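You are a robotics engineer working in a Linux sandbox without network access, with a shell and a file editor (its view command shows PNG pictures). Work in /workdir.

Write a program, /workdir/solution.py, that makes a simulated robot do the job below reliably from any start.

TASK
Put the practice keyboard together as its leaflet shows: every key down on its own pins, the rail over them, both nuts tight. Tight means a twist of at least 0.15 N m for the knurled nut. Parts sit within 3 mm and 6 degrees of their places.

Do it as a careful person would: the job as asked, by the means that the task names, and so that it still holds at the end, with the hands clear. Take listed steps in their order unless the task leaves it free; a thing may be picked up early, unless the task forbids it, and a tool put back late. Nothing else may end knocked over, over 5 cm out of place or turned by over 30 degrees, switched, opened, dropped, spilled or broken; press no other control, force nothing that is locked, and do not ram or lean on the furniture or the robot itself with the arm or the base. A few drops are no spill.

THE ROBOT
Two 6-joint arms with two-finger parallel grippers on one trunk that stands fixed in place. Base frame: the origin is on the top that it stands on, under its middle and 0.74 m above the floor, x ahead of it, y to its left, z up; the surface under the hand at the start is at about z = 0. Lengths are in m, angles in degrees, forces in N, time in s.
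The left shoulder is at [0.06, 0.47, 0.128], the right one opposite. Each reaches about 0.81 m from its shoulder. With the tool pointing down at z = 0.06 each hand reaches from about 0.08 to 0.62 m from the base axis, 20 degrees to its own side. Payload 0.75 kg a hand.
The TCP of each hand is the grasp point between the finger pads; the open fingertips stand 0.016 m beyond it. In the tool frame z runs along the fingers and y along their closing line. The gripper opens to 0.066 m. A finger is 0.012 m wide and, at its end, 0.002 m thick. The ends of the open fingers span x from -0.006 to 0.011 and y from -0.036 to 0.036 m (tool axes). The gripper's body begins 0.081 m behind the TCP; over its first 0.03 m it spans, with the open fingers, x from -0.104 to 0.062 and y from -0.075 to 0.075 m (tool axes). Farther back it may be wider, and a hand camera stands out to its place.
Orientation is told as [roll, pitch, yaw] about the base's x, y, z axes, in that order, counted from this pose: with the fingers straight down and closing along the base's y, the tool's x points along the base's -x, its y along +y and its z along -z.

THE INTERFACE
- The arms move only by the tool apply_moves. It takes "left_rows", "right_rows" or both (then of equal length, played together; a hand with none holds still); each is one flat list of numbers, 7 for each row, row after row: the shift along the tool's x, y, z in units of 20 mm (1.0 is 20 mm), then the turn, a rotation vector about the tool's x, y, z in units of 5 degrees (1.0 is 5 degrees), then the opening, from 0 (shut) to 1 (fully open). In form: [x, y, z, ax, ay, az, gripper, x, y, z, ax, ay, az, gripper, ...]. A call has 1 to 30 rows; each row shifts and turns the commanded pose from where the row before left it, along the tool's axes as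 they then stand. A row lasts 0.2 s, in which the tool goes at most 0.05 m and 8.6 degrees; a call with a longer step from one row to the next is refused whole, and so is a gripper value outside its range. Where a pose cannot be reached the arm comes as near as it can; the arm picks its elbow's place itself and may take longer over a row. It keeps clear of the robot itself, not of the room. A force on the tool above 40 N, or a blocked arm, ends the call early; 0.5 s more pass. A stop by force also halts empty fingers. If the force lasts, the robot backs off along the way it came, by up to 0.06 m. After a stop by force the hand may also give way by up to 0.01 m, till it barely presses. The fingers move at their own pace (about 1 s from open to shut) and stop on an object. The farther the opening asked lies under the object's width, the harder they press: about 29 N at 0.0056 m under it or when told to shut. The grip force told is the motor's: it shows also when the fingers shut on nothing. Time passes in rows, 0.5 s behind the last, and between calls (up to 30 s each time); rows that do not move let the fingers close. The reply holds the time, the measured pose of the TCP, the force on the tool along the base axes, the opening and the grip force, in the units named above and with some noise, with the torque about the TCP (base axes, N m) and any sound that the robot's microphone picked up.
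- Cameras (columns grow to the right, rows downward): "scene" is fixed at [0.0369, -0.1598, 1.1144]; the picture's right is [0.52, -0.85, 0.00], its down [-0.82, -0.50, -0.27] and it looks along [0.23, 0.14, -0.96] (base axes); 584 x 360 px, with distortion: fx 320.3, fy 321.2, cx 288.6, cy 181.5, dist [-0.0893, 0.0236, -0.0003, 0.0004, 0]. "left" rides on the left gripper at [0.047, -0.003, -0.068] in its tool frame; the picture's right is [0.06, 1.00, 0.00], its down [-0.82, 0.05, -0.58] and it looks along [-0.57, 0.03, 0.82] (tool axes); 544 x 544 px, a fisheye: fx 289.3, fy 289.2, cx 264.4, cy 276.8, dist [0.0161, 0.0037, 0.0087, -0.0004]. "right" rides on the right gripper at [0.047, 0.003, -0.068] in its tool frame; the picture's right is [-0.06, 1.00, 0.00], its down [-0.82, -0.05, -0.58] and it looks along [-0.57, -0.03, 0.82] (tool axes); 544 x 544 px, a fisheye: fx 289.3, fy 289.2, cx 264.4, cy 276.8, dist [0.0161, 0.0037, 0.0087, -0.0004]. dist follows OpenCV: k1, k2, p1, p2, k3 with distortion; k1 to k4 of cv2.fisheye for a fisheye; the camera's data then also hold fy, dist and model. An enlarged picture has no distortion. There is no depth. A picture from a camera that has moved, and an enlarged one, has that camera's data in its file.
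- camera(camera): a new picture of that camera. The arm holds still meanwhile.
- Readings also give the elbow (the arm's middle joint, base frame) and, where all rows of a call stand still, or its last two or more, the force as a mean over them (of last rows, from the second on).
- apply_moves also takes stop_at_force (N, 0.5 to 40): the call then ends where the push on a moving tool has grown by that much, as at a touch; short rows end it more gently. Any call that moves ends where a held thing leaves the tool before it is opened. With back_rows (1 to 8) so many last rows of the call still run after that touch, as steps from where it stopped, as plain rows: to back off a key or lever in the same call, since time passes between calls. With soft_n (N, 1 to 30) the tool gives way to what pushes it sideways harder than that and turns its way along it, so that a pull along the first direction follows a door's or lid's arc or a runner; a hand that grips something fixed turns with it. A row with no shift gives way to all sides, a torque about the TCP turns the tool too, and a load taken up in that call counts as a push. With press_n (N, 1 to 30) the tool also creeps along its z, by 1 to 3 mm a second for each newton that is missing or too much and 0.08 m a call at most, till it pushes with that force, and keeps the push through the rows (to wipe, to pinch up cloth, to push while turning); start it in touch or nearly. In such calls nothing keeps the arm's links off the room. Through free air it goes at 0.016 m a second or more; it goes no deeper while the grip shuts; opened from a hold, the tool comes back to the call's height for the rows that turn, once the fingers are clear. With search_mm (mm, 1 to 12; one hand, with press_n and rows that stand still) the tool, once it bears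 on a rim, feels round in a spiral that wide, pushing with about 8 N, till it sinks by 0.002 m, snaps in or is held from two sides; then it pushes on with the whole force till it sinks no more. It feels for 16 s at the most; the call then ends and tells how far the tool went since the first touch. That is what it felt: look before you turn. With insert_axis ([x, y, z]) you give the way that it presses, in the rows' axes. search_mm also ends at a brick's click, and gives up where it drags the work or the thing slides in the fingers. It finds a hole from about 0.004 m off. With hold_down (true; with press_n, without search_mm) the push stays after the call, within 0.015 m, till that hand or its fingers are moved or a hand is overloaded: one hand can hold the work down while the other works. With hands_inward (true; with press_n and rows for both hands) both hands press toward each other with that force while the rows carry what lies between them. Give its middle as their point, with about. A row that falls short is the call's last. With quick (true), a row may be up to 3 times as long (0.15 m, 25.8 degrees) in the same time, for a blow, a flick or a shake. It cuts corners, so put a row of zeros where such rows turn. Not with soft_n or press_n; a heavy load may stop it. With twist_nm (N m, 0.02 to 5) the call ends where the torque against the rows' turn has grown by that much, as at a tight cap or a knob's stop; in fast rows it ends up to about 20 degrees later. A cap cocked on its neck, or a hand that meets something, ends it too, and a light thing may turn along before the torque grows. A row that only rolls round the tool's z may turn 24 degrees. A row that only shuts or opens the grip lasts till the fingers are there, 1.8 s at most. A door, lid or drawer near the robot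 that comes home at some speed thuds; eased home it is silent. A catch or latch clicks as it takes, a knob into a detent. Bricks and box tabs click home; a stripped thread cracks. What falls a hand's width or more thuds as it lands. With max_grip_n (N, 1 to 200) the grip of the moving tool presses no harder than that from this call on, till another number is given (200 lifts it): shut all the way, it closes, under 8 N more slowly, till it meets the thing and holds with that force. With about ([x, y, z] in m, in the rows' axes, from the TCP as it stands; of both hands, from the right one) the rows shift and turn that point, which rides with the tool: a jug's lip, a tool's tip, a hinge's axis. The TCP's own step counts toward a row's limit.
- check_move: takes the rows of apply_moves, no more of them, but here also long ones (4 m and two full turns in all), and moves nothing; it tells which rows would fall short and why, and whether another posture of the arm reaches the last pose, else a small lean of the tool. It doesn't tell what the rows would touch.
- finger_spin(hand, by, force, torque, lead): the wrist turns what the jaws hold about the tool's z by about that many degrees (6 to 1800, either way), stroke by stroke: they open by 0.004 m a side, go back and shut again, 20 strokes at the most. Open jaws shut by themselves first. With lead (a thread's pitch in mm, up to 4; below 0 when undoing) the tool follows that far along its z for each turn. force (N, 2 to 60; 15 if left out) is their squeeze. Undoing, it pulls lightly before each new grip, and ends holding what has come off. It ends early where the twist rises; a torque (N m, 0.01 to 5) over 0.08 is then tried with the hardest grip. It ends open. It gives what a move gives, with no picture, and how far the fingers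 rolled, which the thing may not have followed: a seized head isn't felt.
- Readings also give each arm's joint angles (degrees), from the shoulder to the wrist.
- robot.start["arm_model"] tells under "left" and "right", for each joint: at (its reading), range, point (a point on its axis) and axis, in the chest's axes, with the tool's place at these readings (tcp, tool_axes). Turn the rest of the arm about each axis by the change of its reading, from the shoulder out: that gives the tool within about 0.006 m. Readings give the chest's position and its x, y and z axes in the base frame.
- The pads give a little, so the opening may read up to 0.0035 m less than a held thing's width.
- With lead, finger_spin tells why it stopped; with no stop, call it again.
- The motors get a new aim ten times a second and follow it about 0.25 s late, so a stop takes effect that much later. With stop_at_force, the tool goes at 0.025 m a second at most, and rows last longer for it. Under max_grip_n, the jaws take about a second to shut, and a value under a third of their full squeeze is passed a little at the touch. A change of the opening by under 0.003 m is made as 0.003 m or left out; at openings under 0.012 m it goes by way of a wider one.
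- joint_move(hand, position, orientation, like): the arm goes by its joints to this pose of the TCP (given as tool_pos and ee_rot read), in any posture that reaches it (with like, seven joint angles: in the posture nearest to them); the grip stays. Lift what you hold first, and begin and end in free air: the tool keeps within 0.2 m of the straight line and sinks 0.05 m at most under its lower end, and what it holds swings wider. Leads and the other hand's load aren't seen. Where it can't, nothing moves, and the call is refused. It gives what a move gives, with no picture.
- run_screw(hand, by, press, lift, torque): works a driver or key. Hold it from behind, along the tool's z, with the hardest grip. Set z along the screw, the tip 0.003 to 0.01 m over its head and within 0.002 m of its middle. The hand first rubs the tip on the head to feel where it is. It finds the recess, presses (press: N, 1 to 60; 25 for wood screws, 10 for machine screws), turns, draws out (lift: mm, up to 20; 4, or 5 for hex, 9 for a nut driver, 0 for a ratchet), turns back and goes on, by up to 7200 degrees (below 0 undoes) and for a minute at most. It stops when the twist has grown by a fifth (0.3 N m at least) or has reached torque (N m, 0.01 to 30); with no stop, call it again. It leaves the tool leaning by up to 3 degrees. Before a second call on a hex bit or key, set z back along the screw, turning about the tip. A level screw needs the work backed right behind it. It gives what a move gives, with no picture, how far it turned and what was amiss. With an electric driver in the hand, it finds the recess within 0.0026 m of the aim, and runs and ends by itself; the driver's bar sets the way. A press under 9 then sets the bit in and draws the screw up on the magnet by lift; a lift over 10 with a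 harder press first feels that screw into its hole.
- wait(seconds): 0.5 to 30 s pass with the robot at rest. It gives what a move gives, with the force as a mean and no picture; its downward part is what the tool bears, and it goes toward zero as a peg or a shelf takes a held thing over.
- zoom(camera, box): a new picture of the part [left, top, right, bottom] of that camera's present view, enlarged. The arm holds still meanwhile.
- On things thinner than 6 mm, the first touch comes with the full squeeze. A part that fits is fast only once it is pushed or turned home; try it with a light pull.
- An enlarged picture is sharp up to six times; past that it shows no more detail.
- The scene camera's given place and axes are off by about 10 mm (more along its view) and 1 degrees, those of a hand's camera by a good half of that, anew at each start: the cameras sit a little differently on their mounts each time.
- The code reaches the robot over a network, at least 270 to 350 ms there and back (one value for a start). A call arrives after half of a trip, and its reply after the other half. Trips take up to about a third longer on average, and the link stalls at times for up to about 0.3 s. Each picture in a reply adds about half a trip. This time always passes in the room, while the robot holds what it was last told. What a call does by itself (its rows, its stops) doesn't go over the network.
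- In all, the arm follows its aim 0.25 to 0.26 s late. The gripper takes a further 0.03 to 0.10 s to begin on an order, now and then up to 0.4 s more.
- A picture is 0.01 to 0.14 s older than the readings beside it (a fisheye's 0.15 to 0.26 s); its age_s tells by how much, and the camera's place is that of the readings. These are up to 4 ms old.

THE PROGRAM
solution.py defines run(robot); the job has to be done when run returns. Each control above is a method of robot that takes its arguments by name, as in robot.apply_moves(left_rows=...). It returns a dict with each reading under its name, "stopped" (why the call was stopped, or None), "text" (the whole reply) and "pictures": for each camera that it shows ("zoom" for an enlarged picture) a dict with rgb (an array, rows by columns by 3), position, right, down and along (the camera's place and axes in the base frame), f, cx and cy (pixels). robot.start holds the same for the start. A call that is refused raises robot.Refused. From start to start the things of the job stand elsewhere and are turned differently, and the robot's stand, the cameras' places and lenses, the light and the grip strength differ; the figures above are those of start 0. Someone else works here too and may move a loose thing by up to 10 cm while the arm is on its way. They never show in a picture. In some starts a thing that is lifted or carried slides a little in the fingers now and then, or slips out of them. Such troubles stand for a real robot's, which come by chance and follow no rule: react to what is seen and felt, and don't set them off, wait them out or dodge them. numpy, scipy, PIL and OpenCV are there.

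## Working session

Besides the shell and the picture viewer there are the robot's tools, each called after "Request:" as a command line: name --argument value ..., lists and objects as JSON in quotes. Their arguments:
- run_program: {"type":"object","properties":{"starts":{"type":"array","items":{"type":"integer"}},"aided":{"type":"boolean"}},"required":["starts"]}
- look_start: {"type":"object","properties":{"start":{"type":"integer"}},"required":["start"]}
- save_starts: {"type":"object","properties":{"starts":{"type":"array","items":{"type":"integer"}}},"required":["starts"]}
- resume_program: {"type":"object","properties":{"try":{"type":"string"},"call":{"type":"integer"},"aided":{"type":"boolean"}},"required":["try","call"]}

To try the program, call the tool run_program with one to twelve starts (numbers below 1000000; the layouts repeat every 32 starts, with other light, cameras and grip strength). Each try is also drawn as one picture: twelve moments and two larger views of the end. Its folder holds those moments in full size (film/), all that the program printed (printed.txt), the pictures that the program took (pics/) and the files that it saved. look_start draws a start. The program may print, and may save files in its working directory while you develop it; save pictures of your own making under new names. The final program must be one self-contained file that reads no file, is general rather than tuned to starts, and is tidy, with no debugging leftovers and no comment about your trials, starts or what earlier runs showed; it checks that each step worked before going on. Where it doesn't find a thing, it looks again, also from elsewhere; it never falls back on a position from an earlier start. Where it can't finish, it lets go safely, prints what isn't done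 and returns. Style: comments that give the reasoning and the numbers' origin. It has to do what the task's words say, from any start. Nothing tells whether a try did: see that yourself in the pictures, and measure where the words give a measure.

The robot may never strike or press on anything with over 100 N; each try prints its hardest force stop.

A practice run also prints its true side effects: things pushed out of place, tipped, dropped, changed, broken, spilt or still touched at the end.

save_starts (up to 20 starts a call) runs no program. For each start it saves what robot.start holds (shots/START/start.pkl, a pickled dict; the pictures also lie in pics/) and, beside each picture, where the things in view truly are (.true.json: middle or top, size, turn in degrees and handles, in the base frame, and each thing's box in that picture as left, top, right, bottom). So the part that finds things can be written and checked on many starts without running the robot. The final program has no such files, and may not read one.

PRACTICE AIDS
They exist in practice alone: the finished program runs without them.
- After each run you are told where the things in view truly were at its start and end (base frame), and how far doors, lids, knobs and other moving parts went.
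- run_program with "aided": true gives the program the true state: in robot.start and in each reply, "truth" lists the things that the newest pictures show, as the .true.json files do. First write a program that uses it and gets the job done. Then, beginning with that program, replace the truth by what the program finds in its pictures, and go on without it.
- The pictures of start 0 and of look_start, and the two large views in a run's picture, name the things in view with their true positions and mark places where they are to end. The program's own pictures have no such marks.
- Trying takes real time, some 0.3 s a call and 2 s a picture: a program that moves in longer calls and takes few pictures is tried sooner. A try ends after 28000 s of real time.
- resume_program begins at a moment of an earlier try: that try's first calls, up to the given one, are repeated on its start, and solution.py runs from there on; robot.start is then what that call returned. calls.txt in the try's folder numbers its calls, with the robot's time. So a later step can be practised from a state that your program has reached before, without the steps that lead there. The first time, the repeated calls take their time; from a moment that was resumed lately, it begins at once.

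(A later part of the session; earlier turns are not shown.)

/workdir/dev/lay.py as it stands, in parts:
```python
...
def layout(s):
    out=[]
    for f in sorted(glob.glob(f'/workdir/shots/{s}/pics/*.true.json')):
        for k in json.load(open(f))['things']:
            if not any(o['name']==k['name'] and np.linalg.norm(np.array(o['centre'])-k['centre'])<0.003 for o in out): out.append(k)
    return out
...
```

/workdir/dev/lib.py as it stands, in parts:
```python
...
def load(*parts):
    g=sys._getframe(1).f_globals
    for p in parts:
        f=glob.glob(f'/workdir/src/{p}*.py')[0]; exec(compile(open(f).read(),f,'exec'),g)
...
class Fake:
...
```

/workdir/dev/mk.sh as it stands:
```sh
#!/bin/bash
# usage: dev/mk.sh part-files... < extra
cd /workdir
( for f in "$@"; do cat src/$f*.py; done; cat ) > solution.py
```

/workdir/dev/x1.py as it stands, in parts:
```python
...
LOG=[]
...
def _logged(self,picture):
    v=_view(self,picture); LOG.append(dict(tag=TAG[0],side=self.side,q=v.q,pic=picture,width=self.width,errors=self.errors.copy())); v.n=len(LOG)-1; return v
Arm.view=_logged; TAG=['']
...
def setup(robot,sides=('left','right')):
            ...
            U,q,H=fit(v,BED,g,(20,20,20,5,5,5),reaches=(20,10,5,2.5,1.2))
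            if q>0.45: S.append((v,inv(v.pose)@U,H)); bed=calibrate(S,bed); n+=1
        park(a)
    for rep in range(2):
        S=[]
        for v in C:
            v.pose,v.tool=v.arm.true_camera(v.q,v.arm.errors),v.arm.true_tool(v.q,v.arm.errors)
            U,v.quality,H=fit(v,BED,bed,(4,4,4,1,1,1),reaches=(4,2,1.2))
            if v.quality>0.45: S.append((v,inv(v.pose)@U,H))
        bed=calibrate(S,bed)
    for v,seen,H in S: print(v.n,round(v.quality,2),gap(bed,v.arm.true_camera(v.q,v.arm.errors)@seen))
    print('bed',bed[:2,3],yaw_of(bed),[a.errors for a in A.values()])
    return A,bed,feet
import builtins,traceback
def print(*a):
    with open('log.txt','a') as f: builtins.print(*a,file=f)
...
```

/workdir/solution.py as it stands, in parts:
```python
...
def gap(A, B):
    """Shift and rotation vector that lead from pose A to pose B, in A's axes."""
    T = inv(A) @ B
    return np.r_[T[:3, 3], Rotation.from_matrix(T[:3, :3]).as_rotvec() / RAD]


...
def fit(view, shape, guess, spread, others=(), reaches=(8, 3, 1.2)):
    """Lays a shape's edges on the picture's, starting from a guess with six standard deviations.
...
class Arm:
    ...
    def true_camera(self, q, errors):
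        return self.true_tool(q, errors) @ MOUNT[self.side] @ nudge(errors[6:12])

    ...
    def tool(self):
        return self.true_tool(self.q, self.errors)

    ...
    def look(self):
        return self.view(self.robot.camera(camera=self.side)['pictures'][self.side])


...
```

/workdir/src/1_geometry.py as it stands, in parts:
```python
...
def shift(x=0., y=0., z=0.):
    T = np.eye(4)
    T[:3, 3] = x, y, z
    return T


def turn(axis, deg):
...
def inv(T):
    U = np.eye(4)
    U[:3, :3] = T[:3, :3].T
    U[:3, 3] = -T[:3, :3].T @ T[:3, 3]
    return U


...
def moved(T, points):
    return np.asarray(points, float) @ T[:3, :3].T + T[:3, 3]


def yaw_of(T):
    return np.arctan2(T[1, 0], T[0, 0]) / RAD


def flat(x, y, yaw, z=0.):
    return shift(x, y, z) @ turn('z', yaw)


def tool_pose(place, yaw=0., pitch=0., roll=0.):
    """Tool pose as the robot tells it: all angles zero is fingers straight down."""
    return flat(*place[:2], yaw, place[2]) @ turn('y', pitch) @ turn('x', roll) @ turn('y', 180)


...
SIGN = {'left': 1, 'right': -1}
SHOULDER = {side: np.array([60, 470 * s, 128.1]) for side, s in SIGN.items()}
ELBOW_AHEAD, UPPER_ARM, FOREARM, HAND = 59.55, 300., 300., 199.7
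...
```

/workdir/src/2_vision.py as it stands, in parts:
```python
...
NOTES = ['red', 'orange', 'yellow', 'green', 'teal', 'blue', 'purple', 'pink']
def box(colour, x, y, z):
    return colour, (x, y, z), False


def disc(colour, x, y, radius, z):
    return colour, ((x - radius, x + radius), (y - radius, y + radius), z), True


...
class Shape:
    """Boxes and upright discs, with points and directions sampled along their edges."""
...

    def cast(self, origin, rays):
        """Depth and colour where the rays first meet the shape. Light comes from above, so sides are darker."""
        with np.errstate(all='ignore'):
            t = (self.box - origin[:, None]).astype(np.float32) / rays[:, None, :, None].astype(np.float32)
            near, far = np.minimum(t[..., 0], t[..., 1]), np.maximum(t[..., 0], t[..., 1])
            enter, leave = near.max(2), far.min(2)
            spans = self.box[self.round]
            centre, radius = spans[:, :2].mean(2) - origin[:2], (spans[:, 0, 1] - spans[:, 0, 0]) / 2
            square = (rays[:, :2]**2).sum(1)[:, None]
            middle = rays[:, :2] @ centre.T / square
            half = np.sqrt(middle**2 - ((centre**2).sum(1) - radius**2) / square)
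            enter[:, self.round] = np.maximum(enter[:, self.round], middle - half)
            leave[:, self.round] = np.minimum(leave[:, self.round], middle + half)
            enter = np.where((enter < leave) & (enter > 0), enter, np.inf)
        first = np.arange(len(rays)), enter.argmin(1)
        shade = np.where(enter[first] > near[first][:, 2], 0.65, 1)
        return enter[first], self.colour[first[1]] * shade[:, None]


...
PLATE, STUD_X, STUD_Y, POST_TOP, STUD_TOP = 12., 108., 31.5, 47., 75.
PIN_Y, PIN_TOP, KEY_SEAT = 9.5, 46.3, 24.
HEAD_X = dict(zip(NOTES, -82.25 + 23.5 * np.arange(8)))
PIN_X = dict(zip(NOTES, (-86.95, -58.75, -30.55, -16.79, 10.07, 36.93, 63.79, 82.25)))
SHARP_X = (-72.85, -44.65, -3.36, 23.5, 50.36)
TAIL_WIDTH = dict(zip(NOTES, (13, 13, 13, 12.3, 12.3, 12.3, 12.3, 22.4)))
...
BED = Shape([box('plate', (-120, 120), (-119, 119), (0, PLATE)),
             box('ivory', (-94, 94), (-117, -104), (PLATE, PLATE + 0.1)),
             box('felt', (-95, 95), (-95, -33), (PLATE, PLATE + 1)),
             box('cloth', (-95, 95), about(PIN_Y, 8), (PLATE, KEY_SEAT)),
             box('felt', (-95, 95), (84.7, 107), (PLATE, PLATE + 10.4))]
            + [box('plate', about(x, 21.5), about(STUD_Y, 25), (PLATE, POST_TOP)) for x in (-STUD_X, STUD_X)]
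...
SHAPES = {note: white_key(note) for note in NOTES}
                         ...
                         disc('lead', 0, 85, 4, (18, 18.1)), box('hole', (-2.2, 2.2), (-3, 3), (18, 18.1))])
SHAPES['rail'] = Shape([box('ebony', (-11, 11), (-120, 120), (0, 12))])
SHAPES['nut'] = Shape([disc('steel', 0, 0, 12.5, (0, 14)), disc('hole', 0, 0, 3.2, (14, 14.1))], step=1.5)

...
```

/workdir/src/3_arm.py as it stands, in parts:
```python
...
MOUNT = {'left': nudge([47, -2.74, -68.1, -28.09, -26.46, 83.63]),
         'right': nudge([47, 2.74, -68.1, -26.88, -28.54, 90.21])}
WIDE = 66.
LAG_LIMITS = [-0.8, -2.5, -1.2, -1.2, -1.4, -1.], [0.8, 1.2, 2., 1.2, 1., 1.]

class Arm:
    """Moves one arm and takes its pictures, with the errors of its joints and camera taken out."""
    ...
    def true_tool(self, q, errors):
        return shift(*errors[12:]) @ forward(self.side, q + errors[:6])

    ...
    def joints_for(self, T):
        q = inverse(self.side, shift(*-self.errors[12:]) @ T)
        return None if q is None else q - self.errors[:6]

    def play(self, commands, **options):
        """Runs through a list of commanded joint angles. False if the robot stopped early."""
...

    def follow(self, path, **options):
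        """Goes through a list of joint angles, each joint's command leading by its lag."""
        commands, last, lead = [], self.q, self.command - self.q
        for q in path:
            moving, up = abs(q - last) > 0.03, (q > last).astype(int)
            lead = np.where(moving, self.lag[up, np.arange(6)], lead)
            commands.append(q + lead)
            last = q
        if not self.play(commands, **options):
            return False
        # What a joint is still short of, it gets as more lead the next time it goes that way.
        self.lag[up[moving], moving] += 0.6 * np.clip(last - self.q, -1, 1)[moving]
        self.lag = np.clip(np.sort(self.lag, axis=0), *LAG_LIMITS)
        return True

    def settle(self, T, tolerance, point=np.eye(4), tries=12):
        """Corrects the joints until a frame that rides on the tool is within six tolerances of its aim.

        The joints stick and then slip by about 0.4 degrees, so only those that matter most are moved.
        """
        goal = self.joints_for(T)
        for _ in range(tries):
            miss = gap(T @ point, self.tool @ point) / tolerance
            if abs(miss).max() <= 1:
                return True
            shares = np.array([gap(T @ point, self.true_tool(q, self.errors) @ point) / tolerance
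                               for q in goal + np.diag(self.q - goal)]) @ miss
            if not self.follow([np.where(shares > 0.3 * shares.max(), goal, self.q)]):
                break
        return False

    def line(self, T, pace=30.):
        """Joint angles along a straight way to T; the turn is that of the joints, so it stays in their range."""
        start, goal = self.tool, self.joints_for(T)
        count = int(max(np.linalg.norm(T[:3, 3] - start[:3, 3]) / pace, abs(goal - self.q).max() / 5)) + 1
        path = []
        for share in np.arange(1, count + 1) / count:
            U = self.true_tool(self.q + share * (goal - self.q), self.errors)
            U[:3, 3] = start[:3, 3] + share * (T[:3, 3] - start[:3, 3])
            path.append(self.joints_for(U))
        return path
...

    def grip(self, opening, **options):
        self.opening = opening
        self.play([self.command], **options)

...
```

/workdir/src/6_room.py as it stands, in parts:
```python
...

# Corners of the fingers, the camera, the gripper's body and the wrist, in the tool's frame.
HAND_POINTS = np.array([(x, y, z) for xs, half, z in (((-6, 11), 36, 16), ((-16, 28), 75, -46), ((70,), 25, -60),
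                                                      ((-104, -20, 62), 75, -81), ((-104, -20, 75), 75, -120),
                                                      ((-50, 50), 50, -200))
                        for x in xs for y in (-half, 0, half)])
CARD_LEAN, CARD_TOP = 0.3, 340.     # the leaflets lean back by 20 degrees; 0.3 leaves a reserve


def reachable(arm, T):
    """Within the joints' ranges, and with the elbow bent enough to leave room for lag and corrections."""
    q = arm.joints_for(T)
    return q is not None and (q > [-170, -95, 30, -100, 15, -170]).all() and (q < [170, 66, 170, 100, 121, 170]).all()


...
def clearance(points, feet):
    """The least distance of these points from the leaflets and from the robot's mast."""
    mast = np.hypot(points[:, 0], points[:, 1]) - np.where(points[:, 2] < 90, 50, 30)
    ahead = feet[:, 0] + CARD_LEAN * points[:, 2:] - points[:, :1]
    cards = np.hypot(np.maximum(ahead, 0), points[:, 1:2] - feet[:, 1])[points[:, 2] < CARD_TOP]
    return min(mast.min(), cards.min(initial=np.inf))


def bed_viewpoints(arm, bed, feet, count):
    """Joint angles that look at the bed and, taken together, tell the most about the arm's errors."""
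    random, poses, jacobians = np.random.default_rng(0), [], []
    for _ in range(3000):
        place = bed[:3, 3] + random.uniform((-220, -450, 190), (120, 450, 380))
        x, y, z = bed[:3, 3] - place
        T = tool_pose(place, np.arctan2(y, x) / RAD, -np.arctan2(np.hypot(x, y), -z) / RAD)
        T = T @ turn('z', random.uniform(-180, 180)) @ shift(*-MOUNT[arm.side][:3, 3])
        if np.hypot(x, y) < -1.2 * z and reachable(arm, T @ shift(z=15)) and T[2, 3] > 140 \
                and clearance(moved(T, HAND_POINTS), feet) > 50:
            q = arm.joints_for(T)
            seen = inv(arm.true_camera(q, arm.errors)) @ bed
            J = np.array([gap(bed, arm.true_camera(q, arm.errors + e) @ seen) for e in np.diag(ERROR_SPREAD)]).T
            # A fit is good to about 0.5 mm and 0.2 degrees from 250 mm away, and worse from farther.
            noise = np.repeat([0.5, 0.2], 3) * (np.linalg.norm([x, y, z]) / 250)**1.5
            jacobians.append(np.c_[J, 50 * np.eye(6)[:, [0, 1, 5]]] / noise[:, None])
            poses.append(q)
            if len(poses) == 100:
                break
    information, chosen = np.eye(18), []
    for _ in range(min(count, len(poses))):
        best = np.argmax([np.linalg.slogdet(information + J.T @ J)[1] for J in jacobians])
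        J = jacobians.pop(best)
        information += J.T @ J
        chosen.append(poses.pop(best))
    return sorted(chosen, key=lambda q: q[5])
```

```bash
cd /workdir; python3 - <<'E'
import re
s=open('src/3_arm.py').read()
a=s.index("    def follow(self"); b=s.index("    def grip(self")
s=s[:a]+'''    def follow(self, path, **options):
        """Goes through a list of joint angles, each joint's command leading by its lag."""
        commands, rest, lead = [], self.q, self.command - self.q
        way, run = np.zeros(6), np.zeros(6)
        for q in path:
            step = q - rest
            moving = (abs(step) > STICK) | (step * way > 0)
            run = np.where(moving, step + run * (step * way > 0), run)
            way, rest = np.sign(run), np.where(moving, q, rest)
            lead = np.where(moving, self.lag[(way > 0).astype(int), np.arange(6)], lead)
            commands.append(rest + lead)
        if not self.play(commands, **options):
            return False
        # What a joint is still short of after a real move, it gets as more lead the next time it goes that way.
        real = abs(run) > 0.4
        self.lag[(way > 0).astype(int)[real], real] += 0.4 * np.clip(rest - self.q, -1, 1)[real]
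        self.lag = np.clip(self.lag, *LAG_LIMITS)
        return True

    def line(self, q, T, pace=30.):
        """Joint angles along a straight way from q to T. The tool turns as the joints do, so within their range."""
        start, goal = self.true_tool(q, self.errors), self.joints_for(T)
        count = int(max(np.linalg.norm(T[:3, 3] - start[:3, 3]) / pace, abs(goal - q).max() / 5)) + 1
        path = []
        for share in np.arange(1, count + 1) / count:
            U = self.true_tool(q + share * (goal - q), self.errors)
            U[:3, 3] = start[:3, 3] + share * (T[:3, 3] - start[:3, 3])
            between = self.joints_for(U)
            path.append(q + share * (goal - q) if between is None else between)
        return path

    def go(self, T, pace=30., **options):
        """A straight move whose last step is eased, as a joint that stops abruptly sticks at a random place."""
        *path, before, goal = [self.q] + self.line(self.q, T, pace)
        return self.follow((path + [before])[1:] + [goal + s * (before - goal) for s in EASE], **options)

    def settle(self, T, slack=1., tries=8):
        """Comes down to T afresh until all joints are close to it; small corrections would only stick and slip."""
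        goal = self.joints_for(T)
        back = self.joints_for(shift(z=8) @ T) - goal + SIDEWAYS * 0.7
        for _ in range(tries):
            off = abs(self.q - goal) > slack * CLOSE
            if not off.any():
                break
            off[~SIDEWAYS] = off[~SIDEWAYS].any()
            if not self.follow([np.where(off, goal + s * back, self.q) for s in (1, 1, *EASE)]):
                break

'''+s[b:]
s=s.replace("LAG_LIMITS =",'''SIDEWAYS = np.array([True, False, False, True, False, True])    # joints that rest while the tool goes straight down
STICK = np.array([0.08, 0.1, 0.1, 0.2, 0.1, 0.25])              # a joint doesn't follow smaller changes
CLOSE = np.array([0.06, 0.2, 0.3, 0.15, 0.3, 0.2])              # about one standard deviation of where it stops
EASE = (0.6, 0.3, 0.12, 0.03, 0.)
LAG_LIMITS =''')
open('src/3_arm.py','w').write(s)

s=open('src/6_room.py').read()
a=s.index("# Corners of the fingers"); b=s.index("CARD_LEAN")
s=s[:a]+'''# The hand's outline in the tool's frame, measured in the other hand's pictures: the fingers' cross-sections as
# (z, x from, x to, thickness), then corners of the fingers' rail, the camera, the bracket behind, and the wrist.
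FINGER = [(16, -6, 6, 2), (8, -6, 8, 5.5), (0, -8, 10, 9), (-10, -10, 14, 13), (-20, -13, 18, 17), (-30, -17, 21, 20),
          (-40, -22, 24, 22), (-55, -30, 30, 22)]
BODY = np.array([(x, y, z) for xs, half, zs in (((-25, 25), 76, (-75, -103)), ((62,), 22, (-66, -95)),
                                                ((-118, -60), 30, (-94, -140)), ((-40, 40), 40, (-225,)))
                 for x in xs for y in np.linspace(-half, half, 5) for z in zs])
'''+s[b:]
s=s.replace('''def reachable(''','''def hand_points(opening):
    return np.r_[BODY, [(x, s * (opening / 2 + y), z) for z, *xs, thick in FINGER
                        for x in xs for y in (0, thick) for s in (-1, 1)]]


def reachable(''')
s=s.replace("moved(T, HAND_POINTS)","moved(T, hand_points(WIDE))").replace("T = T @ turn('z', random.uniform(-180, 180)) @ shift(*-MOUNT[arm.side][:3, 3])","T = T @ turn('z', random.uniform(-180, 180)) @ turn('y', 10) @ shift(*-MOUNT[arm.side][:3, 3])")
open('src/6_room.py','w').write(s)

s=open('src/2_vision.py').read()
s=s.replace('''    def cast(self''','''    def distance(self, points):
        """How far each point is from the shape."""
        beyond = np.maximum(self.box[..., 0] - points[..., None, :], points[..., None, :] - self.box[..., 1])
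        return np.linalg.norm(np.maximum(beyond, 0), axis=-1).min(-1)

    def cast(self''')
s=s.replace("SHAPES['rail'] = Shape([box('ebony', (-11, 11), (-120, 120), (0, 12))])","SHAPES['rail'] = Shape([box('ebony', (-11, 11), (-120, 120), (0, 12))]\n                       + [disc('hole', 0, y, 3.85, (12, 12.1)) for y in (-STUD_X, STUD_X)])")
open('src/2_vision.py','w').write(s)
E
cat > src/7_plan.py <<'E'


# ---------------------------------------------------------------- planning

CARRY = 100.        # height of a carried part's underside: 25 above the studs
TIP = 16.           # the fingertips stand this far beyond the TCP


class Part:
    def __init__(self, kind, pose):
        self.kind, self.shape, self.pose = kind, SHAPES[kind], pose
        self.seat = None        # its pose in the bed's frame once it is in place


class Grasp:
    """A way to hold a part. Only a fine one shows the camera enough, and leaves room, to fit the part to the bed."""

    def __init__(self, y, tips, width, yaw, pitch, roll, fine, cost):
        self.pose = tool_pose((0, y, tips), yaw, pitch, roll) @ shift(z=-TIP)
        self.width, self.fine = width, fine
        self.cost = cost + (pitch / 20)**2 + (roll / 10)**2
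        self.outline = hand_points(width + 14)


def grasps(kind):
    """All grasps for a kind of part, from places along it given as (y, height of the fingertips, width, cost)."""
    if kind == 'nut':
        return [Grasp(0, 4, 25, yaw, pitch, 0, pitch == 0, 0) for yaw in range(0, 360, 30) for pitch in (0, -20, 20)]
    if kind == 'rail':
        places = [(0, 3.5, 22, 0)] + [(y, 3.5, 22, abs(y) / 15) for y in (-90, -60, -30, 30, 60, 90)]
    elif kind == 'sharp':
        places = [(-20, 20, 10.5, 0), (-45, 18, 10.5, 4), (15, 8, 11.5, 1), (45, 8, 11.5, 2)]
    else:
        # Beside the F and the high C there is no gap for a finger, so they are held higher up.
        width = TAIL_WIDTH[kind]
        places = [(-18, 11 if kind in ('green', 'pink') else 8, width, 0), (-48, 8, width, 2), (20, 8, width, 1),
                  (50, 8, width, 3)]
    return sorted((Grasp(y, tips, width, yaw, pitch, roll, cost == 0 and roll == 0 and abs(pitch) <= 20,
                         cost + 0.3 * (yaw < 0))
                   for y, tips, width, cost in places for yaw in (90, -90)
                   for pitch in (0, -10, 10, -20, 20, -30, 30, -40, 40) for roll in (0, -12, 12, -24, 24)),
                  key=lambda grasp: grasp.cost)


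GRASPS = {kind: grasps(kind) for kind in SHAPES}


def raised(T, height=CARRY + 25):
    """The tool's pose lifted to where it, and what it holds, passes over everything but the leaflets."""
    return shift(z=max(0, height - T[2, 3])) @ T


class Table:
    """What stands where, and which moves that allows."""

    def __init__(self, arms):
        self.arms, self.parts = arms, []
        self.bed, self.feet = None, None

    def scene(self, without=None):
        return [(BED, self.bed)] + [(part.shape, part.pose) for part in self.parts if part is not without]

    def room(self, points, without):
        """How far each point is from the nearest thing."""
        return np.min([shape.distance(moved(inv(T), points)) for shape, T in self.scene(without)], axis=0)

    def effort(self, arm, part, pose, grasp, on_bed=False):
        """The cost of having the hand on a part at that pose: tight room and a stretched arm count. inf: can't."""
        T = pose @ grasp.pose
        stretch = np.linalg.norm(moved(raised(T), [0, 0, -HAND]) - SHOULDER[arm.side])
        if stretch > 600 or not (reachable(arm, T) and reachable(arm, raised(T))):
            return np.inf
        points = moved(T, grasp.outline)
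        room = clearance(points, self.feet) - 10
        if not on_bed:
            room = min(room, self.room(points[points[:, 2] < STUD_TOP + 10], part).min())
        return np.inf if room < 1.5 else max(0, stretch - 570) / 15 + max(0, 7 - room)**2 / 8

    def free_places(self, part):
        """Poses on the table near the middle where a part could lie well clear of everything else."""
        x, y, yaw = np.random.default_rng(0).uniform((60, -330, 0), (520, 330, 360), (6000, 3)).T
        poses = np.array([flat(*place) for place in zip(x, y, yaw)])
        low, high = part.shape.box[..., 0].min(0), part.shape.box[..., 1].max(0)
        spine = np.linspace(low, high, 9) * [1, 1, 0] + [0, 0, 5, ]
        spine[:, 0] = (low[0] + high[0]) / 2
        points = np.array([moved(T, spine) for T in poses])
        room = self.room(points, part).min(1) - (high[0] - low[0]) / 2
        return [(T, max(0, 22 - r) / 6) for T, P, r in zip(poses, points, room)
                if r > 10 and clearance(P, self.feet) > 25]

    def next_move(self, part, goal):
        """Arm, grasp and destination: the goal, or a place on the table from where a better grasp can get it there."""
        def options(pose, on_bed):
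            found = [(grasp.cost + self.effort(arm, part, pose, grasp, on_bed), arm, grasp)
                     for arm in self.arms for grasp in GRASPS[part.kind] if grasp.fine or not on_bed]
            return sorted((option for option in found if option[0] < np.inf), key=lambda option: option[0])

        def cheapest(choices, pose, limit):
            best = limit, None, None
            for cost, arm, grasp in choices:
                if cost >= best[0]:
                    break
                cost += self.effort(arm, part, pose, grasp)
                if cost < best[0]:
                    best = cost, arm, grasp
            return best if best[1] else (np.inf, None, None)

        takes, puts = options(part.pose, False)[:60], options(goal, True)
        best, *move = *cheapest(puts, part.pose, np.inf), goal
        # Laying a part down on the way is worth as much as a poor grasp; doing so twice, as a very poor one.
        middle = [(8 + puts[0][0], arm, grasp) for arm in self.arms for grasp in GRASPS[part.kind][:2]] if puts else []
        for pose, cost in self.free_places(part) if takes and best > 3 else []:
            cost += 3
            onward = min(cheapest(puts, pose, best - cost - takes[0][0])[0],
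                         cheapest(middle, pose, best - cost - takes[0][0])[0] + abs(pose[1, 3]) / 100)
            first, arm, grasp = cheapest(takes, pose, best - cost - onward)
            if first + cost + onward < best:
                best, move = first + cost + onward, (arm, grasp, pose)
        return move if move[0] else None
E
cat > dev/q1.py <<'E'
import sys; sys.path.insert(0,'dev')
from lib import *
from lay import layout
load(1,2,3,4,5,6,7)
def true_pose(k):
    n=k['name'].split()[0]; c=np.array(k['centre'])*1000; T=flat(c[0],c[1],k['yaw'])
    if n in NOTES: return n,T@shift(PIN_X[n]-HEAD_X[n],6)
    if n=='sharp': return n,T@shift(0,-20)
    if n=='knurled': return 'nut',T
    return ('bed',T) if 'bed' in k['name'] else ('rail',T@turn('z',90))
def gs(g):
    R=Rotation.from_matrix((g.pose@turn('y',180))[:3,:3]).as_euler('ZYX',degrees=True); return '%d/%d/%d/%d'%(moved(g.pose,[0,0,16])[1].round(),*R.round())
for s in map(int,sys.argv[1:]):
    t=Table([Arm(Fake(s),x) for x in SIGN])
    for k in layout(s):
        n,T=true_pose(k)
        if n=='bed': t.bed=T
        else: t.parts.append(Part(n,T))
    t.feet=np.array([(max(490,t.bed[0,3]+150),y) for y in np.arange(-190,200,6)+t.bed[1,3]])
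    goals=[(n,shift(PIN_X[n],PIN_Y,KEY_SEAT)) for n in NOTES]+[('sharp',shift(x,PIN_Y,KEY_SEAT)) for x in SHARP_X]+[('rail',flat(0,STUD_Y,90,POST_TOP))]
    out=[]; t0=time.time()
    for kind,seat in goals:
        goal=t.bed@seat
        p=min((p for p in t.parts if p.kind==kind and p.seat is None),key=lambda p:np.linalg.norm(p.pose[:2,3]-goal[:2,3]))
        o=kind[:3]+':'
        for i in range(5):
            m=t.next_move(p,goal)
            if m is None: o+='FAIL'; break
            arm,g,p.pose=m; o+=arm.side[0].upper()+(gs(g) if g.cost>0 else '')
            if p.pose is goal: break
            o+='>(%d,%d,%d)'%(*p.pose[:2,3],yaw_of(p.pose))
        p.seat=seat; p.pose=goal; out.append(o)
    print(s,'%.0fs'%(time.time()-t0),' '.join(out))
E
python3 dev/q1.py 0 2 3 11
```

```text
0 5s red:R>(139,57,-14)L ora:L yel:L gre:R tea:L-18/90/-10/0 blu:R pur:R pin:L>(139,57,-14)R sha:L sha:R-20/90/-10/0 sha:R sha:R sha:L-20/90/-20/0 rai:L0/90/10/0
2 6s red:R ora:L>(118,-37,17)R yel:R-18/90/-20/0 gre:R tea:R blu:R pur:R pin:R-18/90/-10/0 sha:R sha:R sha:R sha:L>(288,19,-77)R sha:R rai:L60/90/20/24>(111,-61,0)R
3 5s red:R-18/90/-20/0 ora:L yel:L gre:R tea:L-18/90/-20/0 blu:R pur:R pin:L>(139,57,-14)R sha:L sha:R-20/90/-10/0 sha:R sha:L-20/90/-20/0 sha:R rai:L0/90/20/0
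11 8s red:R ora:L>(139,57,-14)R yel:L>(139,57,-14)R gre:R tea:R blu:R pur:R pin:R-18/90/10/0 sha:R sha:R sha:R sha:L>(288,19,-77)R sha:R rai:L30/90/30/0>(129,59,-109)R
```

```bash
cd /workdir; cat > src/8_job.py <<'E'


# ---------------------------------------------------------------- handling

class Trouble(Exception):
    """A step didn't work; the part in question has to be looked for and taken up anew."""


def levelled(T, z=0.):
    return flat(*T[:2, 3], yaw_of(T), z)


class Job(Table):

    def travel(self, arm, T, load=np.zeros((0, 3))):
        """Up, across and down to T. Where the straight way passes a leaflet or the mast, it bends round them."""
        def inward(U):
            return shift(np.clip(U[0, 3], 240, 300) - U[0, 3]) @ U

        def room(path):
            return min(clearance(moved(arm.true_tool(q, arm.errors), outline), self.feet) for q in path)

        outline = np.r_[hand_points(arm.opening), load]
        start, end = raised(arm.tool), raised(T)
        ways = []
        for stops in ([], [inward(end)], [inward(start)], [inward(start), inward(end)]):
            path = [arm.q]
            for U in [start, *stops, end]:
                if arm.joints_for(U) is not None:
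                    path += arm.line(path[-1], U)
            ways.append((min(room(path), 30) - 2 * len(stops), path[1:]))
        if not (arm.follow(max(ways, key=lambda way: way[0])[1]) and arm.go(T, 15)):
            raise Trouble('the arm was stopped: ' + arm.reply['stopped'])

    def park(self, arm):
        self.travel(arm, tool_pose((280, 470 * SIGN[arm.side], 200)))

    def sight(self, view, part, spread):
        """Corrects the pose of a lying part from a picture."""
        T, quality, _ = fit(view, part.shape, part.pose, spread * np.array([1, 1, 0.4, 0.1, 0.1, 0.5]),
                            self.scene(part), np.geomspace(1.5 * spread, 1.2, 4))
        print('  sight', view.n, '%.2f' % quality, gap(part.pose, T))  # DBG
        view.log['fits'].append((part.kind, T))  # DBG
        if quality < 0.4:
            raise Trouble('not where it was')
        part.pose = T

    def in_hand(self, view, part, held, pivots=(0,)):
        """The part's pose in the tool's frame. It may have slid along the pads or pivoted between them."""
        spread = (4, 4, 3, 1, 1, 1) if part.kind == 'nut' else (1, 5, 3, 5, 0.7, 0.7)
        fits = [fit(view, part.shape, view.tool @ turn('y', pivot) @ held, spread, self.scene(part), (6, 2.5, 1.2))
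                for pivot in pivots]
        part.pose, quality, _ = max(fits, key=lambda found: found[1])
        print('  held', view.n, '%.2f' % quality, gap(view.tool @ held, part.pose))  # DBG
        view.log['fits'].append((part.kind, part.pose))  # DBG
        return inv(view.tool) @ part.pose, quality

    def sight_bed(self, view):
        """Corrects the bed's pose from a picture; what is in place on it moves along."""
        T, quality, _ = fit(view, BED, self.bed, (3, 3, 1.5, 0.4, 0.4, 0.8), self.scene()[1:], (5, 2.5, 1.2))
        print('  bed', view.n, '%.2f' % quality, gap(self.bed, T))  # DBG
        view.log['fits'].append(('bed', T))  # DBG
        self.bed = T
        for part in self.parts:
            if part.seat is not None:
                part.pose = T @ part.seat

    def pick(self, arm, part, grasp):
        """Takes a part up and returns its pose in the tool's frame."""
        arm.opening = WIDE
        self.travel(arm, shift(z=75) @ part.pose @ grasp.pose)
        self.sight(arm.look(), part, 8)
        arm.opening = grasp.width + 14
        arm.go(shift(z=28) @ part.pose @ grasp.pose)
        self.sight(arm.look(), part, 3)
        T = part.pose @ grasp.pose
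        arm.settle(shift(z=16) @ T, 2.5)
        arm.go(T, 6)
        print('  down', gap(part.pose, arm.tool @ inv(grasp.pose)))  # DBG
        held = inv(arm.tool) @ part.pose
        arm.grip(0)
        print('  width', arm.width, grasp.width)  # DBG
        arm.go(shift(z=45) @ arm.tool, 12)
        held, quality = self.in_hand(arm.look(), part, shift(y=inv(grasp.pose)[1, 3] - held[1, 3]) @ held, (0, -10, 10))
        print('  vs grasp', gap(inv(grasp.pose), held))  # DBG
        return held

    def release(self, arm, grasp, room):
        arm.grip(grasp.width + 2 * room)
        arm.go(shift(z=50) @ arm.tool, 12)

    def lay_down(self, arm, part, grasp, held, pose):
        self.travel(arm, shift(z=20) @ pose @ inv(held), moved(held, part.shape.points[::10]))
        held, quality = self.in_hand(arm.look(), part, held)
        arm.go(pose @ inv(held), 6)
        part.pose = levelled(arm.tool @ held)
        self.release(arm, grasp, 5)

    def fit_key(self, arm, part, grasp, held, seat):
        def above(height):
            return self.bed @ shift(z=height) @ aim @ inv(held)

        aim = seat @ turn('x', 2) if part.kind == 'sharp' else seat @ turn('z', 0.25)
        self.travel(arm, above(32), moved(held, part.shape.points[::10]))
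        for height in (29, 29, 16, 9 if part.kind in ('green', 'pink') else 1, None):
            view = arm.look()
            held, quality = self.in_hand(view, part, held, (0,) if height == 29 else (0, -10, 10))
            self.sight_bed(view)
            print('  off', gap(self.bed @ aim, part.pose), arm.reply[arm.side + '_force'])  # DBG
            if height == 29:
                arm.settle(above(height))
            elif height:
                arm.go(above(height), 4)
        self.release(arm, grasp, 3)
        arm.opening = WIDE
        arm.go(shift(z=10) @ arm.tool)
        view = arm.look()
        part.seat, part.pose = seat, self.bed @ seat
        self.sight_bed(view)
        T, quality, _ = fit(view, part.shape, part.pose, (1.5, 2, 3, 2, 1, 1), self.scene(part), (4, 2, 1.2))
        view.log['fits'].append((part.kind, T))  # DBG
        print('  SEATED', view.n, '%.2f' % quality, gap(part.pose, T))  # DBG

    def install(self, part, seat):
        for _ in range(4):
            goal = self.bed @ seat
            move = self.next_move(part, goal)
            arm, grasp, pose = move
            print(part.kind, arm.side, gs(grasp), 'goal' if pose is goal else (*pose[:2, 3].round(), round(yaw_of(pose))))  # DBG
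            for other in self.arms:
                if other is not arm and abs(other.tool[1, 3]) < 400:
                    self.park(other)
            held = self.pick(arm, part, grasp)
            if pose is goal:
                return self.fit_key(arm, part, grasp, held, seat)
            self.lay_down(arm, part, grasp, held, pose)
E
python3 - <<'E'
s=open('/workdir/dev/x1.py').read()
s=s.replace("v.n=len(LOG)-1; return v","v.n=len(LOG)-1; v.log=LOG[-1]; v.log['fits']=[]; return v")
s=s.replace("q>0.45","q>0.35").replace("v.quality>0.45","v.quality>0.35")
s=s.replace("    for v,seen,H in S: print(v.n,round(v.quality,2),gap(bed,v.arm.true_camera(v.q,v.arm.errors)@seen))\n","    print('cal',len(S),np.std([gap(bed,v.arm.true_camera(v.q,v.arm.errors)@seen) for v,seen,H in S],0))\n")
s=s.replace("import builtins,traceback",'''def gs(g):
    R=Rotation.from_matrix((g.pose@turn('y',180))[:3,:3]).as_euler('ZYX',degrees=True); return '%d/%d/%d/%d'%(moved(g.pose,[0,0,16])[1].round(),*R.round())
def truth_job(robot):
    A,bed,feet=setup(robot)
    job=Job(list(A.values())); job.bed,job.feet=bed,feet
    L=[true_pose(k) for k in LAYOUT(robot)]
    off=bed@inv(dict(L)['bed'])
    job.parts=[Part(n,shift(*(bed[:3,3]-dict(L)['bed'][:3,3]))@T) for n,T in L if n!='bed']
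    return job
def LAYOUT(robot):
    return robot.start['truth']
import builtins,traceback''')
open('/workdir/dev/x1.py','w').write(s)
E
cat > dev/m1.py <<'E'
def main(robot):
    job=truth_job(robot); print([p.kind for p in job.parts])
    goals=[(n,shift(PIN_X[n],PIN_Y,KEY_SEAT)) for n in NOTES]+[('sharp',shift(x,PIN_Y,KEY_SEAT)) for x in SHARP_X]
    for kind,seat in goals:
        c=[p for p in job.parts if p.kind==kind and p.seat is None]
        if not c: continue
        p=min(c,key=lambda p:np.linalg.norm(p.pose[:2,3]-(job.bed@seat)[:2,3]))
        TAG[0]=kind
        job.install(p,seat)
    for a in job.arms: job.park(a)
E
grep -n "truth" dev/*.py | head; python3 - <<'E'
import pickle
L=pickle.load(open('/workdir/runs/009_start2/log.pkl','rb')); print(type(L[1]), len(L[1])); print(L[1][:2] if isinstance(L[1],list) else L[1].keys())
E
tail -25 runs/009_start2/solution.py
```

```text
dev/m1.py:2:    job=truth_job(robot); print([p.kind for p in job.parts])
dev/s1.py:3:log,truth=pickle.load(open('/workdir/runs/009_start11/log.pkl','rb'))
dev/s2.py:6:    st=int(f.split('start')[1].split('/')[0]); log,truth=pickle.load(open(f,'rb'))
dev/x1.py:51:def truth_job(robot):
dev/x1.py:59:    return robot.start['truth']
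<class 'list'> 16
[{'name': 'key bed', 'centre': [0.317, -0.204, 0.038], 'size': [0.24, 0.238, 0.075], 'yaw': -89.0, 'tilt': 0, 'foot_top_z': [0.0, 0.075]}, {'name': 'red dot key', 'centre': [0.314, -0.487, 0.009], 'size': [0.022, 0.211, 0.018], 'yaw': -86.0, 'tilt': 0, 'foot_top_z': [0.0, 0.018]}]
        view = View(picture, self.true_camera(q, self.errors), self.true_tool(q, self.errors), self.width)
        view.arm, view.q = self, q
        return view

    def look(self):
        return self.view(self.robot.camera(camera=self.side)['pictures'][self.side])

import pickle
np.set_printoptions(precision=2,suppress=True,linewidth=200)
def run(robot):
    A={s:Arm(robot,s) for s in SIGN}; log=[]
    def shot(a,tag):
        r=robot.camera(camera=a.side); p=r['pictures'][a.side]; v=a.view(p)
        log.append(dict(tag=tag,side=a.side,q=v.q,pic=p,width=a.width,truth=r.get('truth'),other=A['left' if a.side=='right' else 'right'].q))
    def park(a): a.go(tool_pose([280,470*SIGN[a.side],230]))
    for a in A.values(): park(a)
    for s,a in A.items():
        k=SIGN[s]
        for i,y in enumerate((560,330,100)):
            for x,pitch in ((270,12),(380,0),(400,-28))[::1-2*(i%2)]:
                ok=a.go(tool_pose([x,k*y,230],0,pitch))
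                if not ok: print(s,x,y,a.reply['stopped'])
                shot(a,'survey')
        park(a)
    pickle.dump((log,robot.start.get('truth')),open('log.pkl','wb'))
```

```bash
cd /workdir; cat >> dev/x1.py <<'E'
def _look(self):
    r=self.robot.camera(camera=self.side); v=self.view(r['pictures'][self.side]); v.log['truth']=r.get('truth'); return v
Arm.look=_look
E
cat dev/x1.py dev/m1.py | dev/mk.sh 1 2 3 4 5 6 7 8; python3 -c "import solution"
```

```text
(no output)
```

Request:
run_program --starts '[0,2]' --aided true

```text
start 0: the program ran to its end; ended at 1271 s after 616 calls; force stops 0; side effects: none; picture: runs/013_start0/film.png
truly, at the start (base frame, m): key bed middle [0.305, -0.025, 0.038], turned -99.0 degrees; red dot key middle [0.324, -0.293, 0.009], turned 94.0 degrees; sharp key middle [0.318, 0.201, 0.014], turned -89.0 degrees; orange dot key middle [0.32, 0.385, 0.009], turned -90.0 degrees; sharp key middle [0.268, -0.243, 0.014], turned -87.0 degrees; yellow dot key middle [0.308, 0.327, 0.009], turned -101.0 degrees; green dot key middle [0.299, -0.454, 0.009], turned -93.0 degrees; sharp key middle [0.354, -0.505, 0.014], turned 100.0 degrees; teal dot key middle [0.333, 0.15, 0.009], turned -87.0 degrees; sharp key middle [0.4, 0.46, 0.014], turned -106.0 degrees; blue dot key middle [0.32, -0.193, 0.009], turned -90.0 degrees; sharp key middle [0.354, -0.339, 0.014], turned -87.0 degrees; purple dot key middle [0.28, -0.387, 0.009], turned -84.0 degrees; pink dot key middle [0.292, 0.255, 0.009], turned -82.0 degrees; key stop rail middle [0.475, 0.265, 0.006], turned -90.0 degrees; knurled nut middle [0.571, -0.351, 0.007], turned 68.0 degrees
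truly, at the end (base frame, m): key bed middle [0.306, -0.025, 0.038], turned -99.0 degrees; red dot key middle [0.321, 0.058, 0.033], turned -115.0 degrees; sharp key middle [0.346, 0.047, 0.057], turned -96.0 degrees; orange dot key middle [0.318, 0.034, 0.037], turned -108.0 degrees; sharp key middle [0.34, 0.016, 0.059], turned -99.0 degrees; yellow dot key middle [0.315, 0.011, 0.037], turned -106.0 degrees; green dot key middle [0.311, -0.013, 0.036], turned -107.0 degrees; sharp key middle [0.33, -0.053, 0.038], turned -99.0 degrees; teal dot key middle [0.308, -0.038, 0.033], turned -99.0 degrees; sharp key middle [0.327, -0.079, 0.038], turned -99.0 degrees; blue dot key middle [0.303, -0.061, 0.033], turned -99.0 degrees; sharp key middle [0.336, -0.002, 0.051], turned 53.0 degrees; purple dot key middle [0.3, -0.083, 0.033], turned -99.0 degrees; pink dot key middle [0.297, -0.107, 0.033], turned -98.0 degrees; key stop rail middle [0.475, 0.265, 0.006], turned -90.0 degrees; knurled nut middle [0.571, -0.351, 0.007], turned 68.0 degrees

start 2: the program ran to its end; ended at 207 s after 75 calls; force stops 0; side effects: none; picture: runs/013_start2/film.png
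truly, at the start (base frame, m): key bed middle [0.317, -0.204, 0.038], turned -89.0 degrees; red dot key middle [0.314, -0.487, 0.009], turned -86.0 degrees; sharp key middle [0.339, -0.007, 0.014], turned -92.0 degrees; orange dot key middle [0.423, 0.245, 0.009], turned -112.0 degrees; sharp key middle [0.321, -0.415, 0.014], turned -84.0 degrees; yellow dot key middle [0.253, 0.089, 0.009], turned -86.0 degrees; green dot key middle [0.342, -0.645, 0.009], turned -91.0 degrees; sharp key middle [0.387, -0.697, 0.014], turned -83.0 degrees; teal dot key middle [0.317, -0.048, 0.009], turned -93.0 degrees; sharp key middle [0.461, 0.114, 0.014], turned -99.0 degrees; blue dot key middle [0.282, -0.372, 0.009], turned -90.0 degrees; sharp key middle [0.323, -0.533, 0.014], turned -93.0 degrees; purple dot key middle [0.256, -0.588, 0.009], turned -84.0 degrees; pink dot key middle [0.302, 0.034, 0.009], turned -91.0 degrees; key stop rail middle [0.571, 0.038, 0.006], turned 11.0 degrees; knurled nut middle [0.471, -0.554, 0.007], turned -155.0 degrees
truly, at the end (base frame, m): key bed middle [0.317, -0.204, 0.038], turned -89.0 degrees; red dot key middle [0.351, -0.464, 0.009], turned -86.0 degrees; sharp key middle [0.339, -0.007, 0.014], turned -92.0 degrees; orange dot key middle [0.423, 0.245, 0.009], turned -112.0 degrees; sharp key middle [0.321, -0.415, 0.014], turned -84.0 degrees; yellow dot key middle [0.253, 0.089, 0.009], turned -86.0 degrees; green dot key middle [0.342, -0.645, 0.009], turned -91.0 degrees; sharp key middle [0.387, -0.697, 0.014], turned -83.0 degrees; teal dot key middle [0.317, -0.048, 0.009], turned -93.0 degrees; sharp key middle [0.461, 0.114, 0.014], turned -99.0 degrees; blue dot key middle [0.282, -0.372, 0.009], turned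 -90.0 degrees; sharp key middle [0.323, -0.533, 0.014], turned -93.0 degrees; purple dot key middle [0.256, -0.588, 0.009], turned -84.0 degrees; pink dot key middle [0.302, 0.034, 0.009], turned -91.0 degrees; key stop rail middle [0.571, 0.038, 0.006], turned 11.0 degrees; knurled nut middle [0.471, -0.554, 0.007], turned -155.0 degrees
Traceback (most recent call last):
  File "solution.py", line 991, in run
    try: main(robot)
         ~~~~^^^^^^^
  File "solution.py", line 1005, in main
    job.install(p,seat)
    ~~~~~~~~~~~^^^^^^^^
  File "solution.py", line 924, in install
    held = self.pick(arm, part, grasp)
  File "solution.py", line 866, in pick
    self.sight(arm.look(), part, 3)
    ~~~~~~~~~~^^^^^^^^^^^^^^^^^^^^^
  File "solution.py", line 836, in sight
    raise Trouble('not where it was')
<run_path>.Trouble: not where it was
```

```bash
cd /workdir; cat runs/013_start2/log.txt | tail -8; head -90 runs/013_start0/log.txt
```

```text
feet [[530.0, -448.0], [454.0, -376.0], [466.0, -304.0], [478.0, -232.0], [466.0, -160.0], [468.0, -88.0], [512.0, -16.0], [530.0, 476.0], [526.0, 548.0], [522.0, 620.0], [514.0, 692.0], [512.0, 764.0]]
(np.float64(0.46263474658187914), np.float64(291.6494013035695), np.float64(-188.6898216491298), np.float64(264.0))
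cal 18 [0.39 0.22 0.41 0.24 0.19 0.1 ]
bed [ 313.16 -203.84] -88.77862705688439 [array([-1.51,  0.45, -0.61,  3.67,  0.23,  0.44,  1.78, -0.93, -5.1 , -0.05, -0.1 , -0.07, -0.02, -0.85, -0.69]), array([ 0.5 , -0.16,  0.47, -1.61,  0.29, -4.83, -3.21,  4.98,  1.71, -0.43,  0.1 , -0.2 ,  0.02,  0.85, -0.6 ])]
['red', 'sharp', 'orange', 'sharp', 'yellow', 'green', 'sharp', 'teal', 'sharp', 'blue', 'sharp', 'purple', 'pink', 'rail', 'nut']
red right -18/90/0/0 goal
  sight 30 1.00 [ 0.11 -0.11 -2.36 -0.16 -0.02 -0.38]
  sight 31 0.01 [-0.09  1.   -0.04 -0.   -0.   -0.71]
feet [[532.0, -270.0], [532.0, -198.0], [524.0, -126.0], [518.0, -54.0], [516.0, 18.0], [520.0, 90.0], [528.0, 162.0], [532.0, 698.0], [616.0, 770.0]]
(np.float64(0.4164598423018815), np.float64(315.2120537980888), np.float64(-60.01180576257479), np.float64(261.0))
cal 18 [0.46 0.34 0.48 0.21 0.24 0.12]
bed [302.78 -20.75] -97.65577925940077 [array([ 1.39,  0.26,  0.18, -2.18,  2.28, -2.54,  0.39,  2.92, -1.65, -0.46, -0.42, -0.47,  0.01,  2.41,  1.19]), array([-0.43, -0.16,  0.07,  4.14, -1.19,  1.6 ,  6.85,  2.17, -6.5 , -0.63,  0.05,  0.05, -0.01, -2.41, -0.01])]
['red', 'sharp', 'orange', 'sharp', 'yellow', 'green', 'sharp', 'teal', 'sharp', 'blue', 'sharp', 'purple', 'pink', 'rail', 'nut']
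red right -18/90/0/0 (np.float64(140.0), np.float64(57.0), -15)
  sight 30 0.95 [-0.67 -3.48 -0.52 -0.39 -0.16  0.75]
  sight 31 0.94 [-0.02  0.09 -0.09 -0.2   0.01 -0.01]
  down [-0.45 -0.04  0.33 -0.2   0.1  -0.07]
  width 12.200000000000001 13
  held 32 0.98 [-0.51 -0.45  4.15  1.31 -0.8   0.07]
  vs grasp [-0.52 -0.42  3.82  1.51 -0.91  0.14]
  held 33 0.99 [ 0.41 -0.39 -1.88 -0.2   0.21  0.1 ]
red left -18/90/0/0 goal
  sight 34 0.99 [ 0.1  -0.08 -1.29  0.03  0.02 -0.17]
  sight 35 0.99 [-0.11 -0.38  0.31 -0.06  0.    0.01]
  down [ 3.2   0.56  0.43  0.29 -0.82 -0.44]
  width 12.200000000000001 13
  held 36 0.93 [-1.03 -0.67  0.77 -0.45 -0.12  0.68]
  vs grasp [-1.01 -1.27  0.41 -0.74  0.7   1.12]
  held 37 0.84 [ 0.13  0.14  0.05 -0.09  0.04 -0.21]
  bed 37 0.46 [ 1.29  0.09 -1.91 -0.45  0.3   0.19]
  off [-0.32 -0.69 33.67  0.61  0.05 -1.17] [0.1, -2.0, 2.0]
  held 38 0.83 [ 0.07  0.03 -0.01 -0.06  0.03 -0.24]
  bed 38 0.44 [ 1.45  0.25 -0.83 -0.43  0.18 -0.02]
  off [-1.85 -0.69 29.23  0.55 -0.02 -0.52] [0.9, -2.3, 1.6]
  held 39 0.82 [ 0.02  0.01 -0.01 -0.02  0.02 -0.07]
  bed 39 0.44 [ 0.86  0.06 -0.36 -0.31  0.03  0.02]
  off [ 0.34  0.06 30.75  0.47 -0.09 -0.14] [1.2, -1.9, 2.2]
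  held 40 0.84 [-0.15  0.94  1.16  3.04  0.01  0.41]
  bed 40 0.47 [ 2.36  0.26 -0.78 -0.02 -0.   -0.05]
  off [-1.33  0.71 25.97  3.72 -0.25  0.66] [-4.0, 4.6, 10.7]
  held 41 0.80 [-0.27  1.82  5.45 10.84 -0.27  0.6 ]
  bed 41 0.46 [ 0.62 -0.38  0.52 -0.29  0.07  0.04]
  off [-0.05  2.34 25.83 12.01 -0.86  0.8 ] [-8.2, 13.3, 24.7]
  bed 42 0.50 [-0.16 -0.    3.38  1.28  0.06  0.02]
  SEATED 42 0.65 [-0.57  3.01 13.44  5.06 -0.07  1.5 ]
orange left -18/90/0/0 goal
  sight 43 1.00 [ 0.14 -6.87 -0.78 -0.44  0.01  0.87]
  sight 44 0.99 [ 0.05  0.13  0.39 -0.07  0.    0.02]
  down [ 1.37 -0.18 -0.41 -0.15 -0.29  0.17]
  width 12.1 13
  held 45 0.98 [-0.52 -0.44  0.42 -0.08 -0.08  0.5 ]
  vs grasp [-0.52 -0.25  0.84  0.07  0.2   0.32]
  held 46 0.83 [-0.   -0.   -0.   -0.   -0.   -0.01]
  bed 46 0.39 [-3.97 -0.08 -1.37  0.06  0.39  0.1 ]
  off [ 2.74  0.8  29.67 -0.01  0.35 -0.38] [-0.2, 0.4, 1.1]
  held 47 0.73 [ 0.   -0.03 -0.03 -0.16 -0.   -0.02]
  bed 47 0.43 [-1.1  -0.04 -0.97 -0.32  0.03  0.01]
  off [ 0.81  0.22 28.99  0.43  0.32  0.14] [3.2, -7.3, 0.7]
  held 48 0.76 [ 0.01  0.04  0.06 -0.02 -0.02 -0.02]
  bed 48 0.48 [ 0.45 -0.05  0.43 -0.44  0.03  0.04]
  off [-0.62 -0.91 27.88  0.31  0.19 -0.06] [2.8, -6.1, 0.5]
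  held 49 0.81 [ 0.01  0.01  0.01 -0.07 -0.02  0.  ]
  bed 49 0.45 [ 1.31 -0.07 -0.72 -0.25 -0.01 -0.08]
  off [-0.1  -0.2  25.32  0.74 -0.61  0.03] [0.2, -1.2, 1.8]
  held 50 0.76 [-0.51  2.12  5.06 10.75 -0.23  1.36]
  bed 50 0.48 [-1.5   0.28 -0.75 -0.03 -0.09  0.01]
  off [ 3.55  1.31 25.7  11.95 -1.47  1.82] [-2.7, 2.4, 17.6]
  bed 51 0.47 [-1.73 -0.3   3.4   1.03 -0.64 -0.09]
  SEATED 51 0.07 [-0.16 -1.83 -0.76 -0.42  0.08 -0.57]
yellow left -18/90/0/0 goal
  sight 52 1.00 [ 1.77 -5.39 -0.56 -0.45  0.01  1.28]
  sight 53 0.99 [-0.28 -0.27 -0.11 -0.11  0.   -0.02]
  down [ 1.06  0.94  1.64  0.38  0.01 -0.21]
  width 12.1 13
  held 54 0.99 [-0.45  0.62  0.99  0.21 -0.08  0.18]
  vs grasp [-0.46 -0.33 -0.65 -0.17 -0.1   0.39]
  held 55 0.77 [ 0.01  0.05  0.12 -0.16 -0.04 -0.02]
  bed 55 0.43 [ 0.42 -0.47 -0.76 -0.35  0.1   0.12]
  off [-0.08  0.57 32.48  0.21  0.04  0.05] [1.3, -0.5, 1.8]
  held 56 0.81 [ 0.04 -0.04  0.01  0.06 -0.05 -0.02]
  bed 56 0.43 [ 0.2  -0.01 -0.31 -0.42  0.06 -0.  ]
  off [-0.65 -1.02 28.56  0.31  0.17  0.09] [0.1, -0.1, 2.2]
  held 57 0.83 [ 0.08  0.16  0.24  0.64 -0.02 -0.18]
  bed 57 0.44 [ 0.25  0.25 -0.29 -0.23  0.04 -0.05]
  off [ 0.6  -0.56 27.31  0.65  0.23  0.24] [1.0, -1.5, 1.6]
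  held 58 0.83 [-0.35  1.68  3.66  8.25 -0.1   0.9 ]
  bed 58 0.46 [ 0.13 -0.15  0.11 -0.14  0.09 -0.13]
  off [ 0.95 -0.35 23.6   8.44 -0.48  1.19] [-2.5, 4.2, 9.5]
  held 59 0.86 [-0.12  2.51  6.01 11.95 -0.09  0.32]
  bed 59 0.68 [-0.64  0.37  0.31  0.21 -0.29 -0.13]
  off [ 4.75  0.44 23.72 11.99 -0.6   0.92] [-9.0, 14.1, 17.0]
  bed 60 0.57 [-0.31  0.14  1.54  0.95  0.02  0.1 ]
  SEATED 60 0.08 [ 0.35 -1.5  -1.56 -0.37  0.08 -0.75]
green right -18/90/0/0 goal
  sight 61 0.94 [-0.25  5.64  0.14 -0.48 -0.67  0.87]
  sight 62 0.83 [ 0.04 -0.19 -0.41  0.11 -0.15  0.1 ]
  down [-1.36  0.21  0.23  0.08  0.28 -0.17]
  width 11.6 12.3
```

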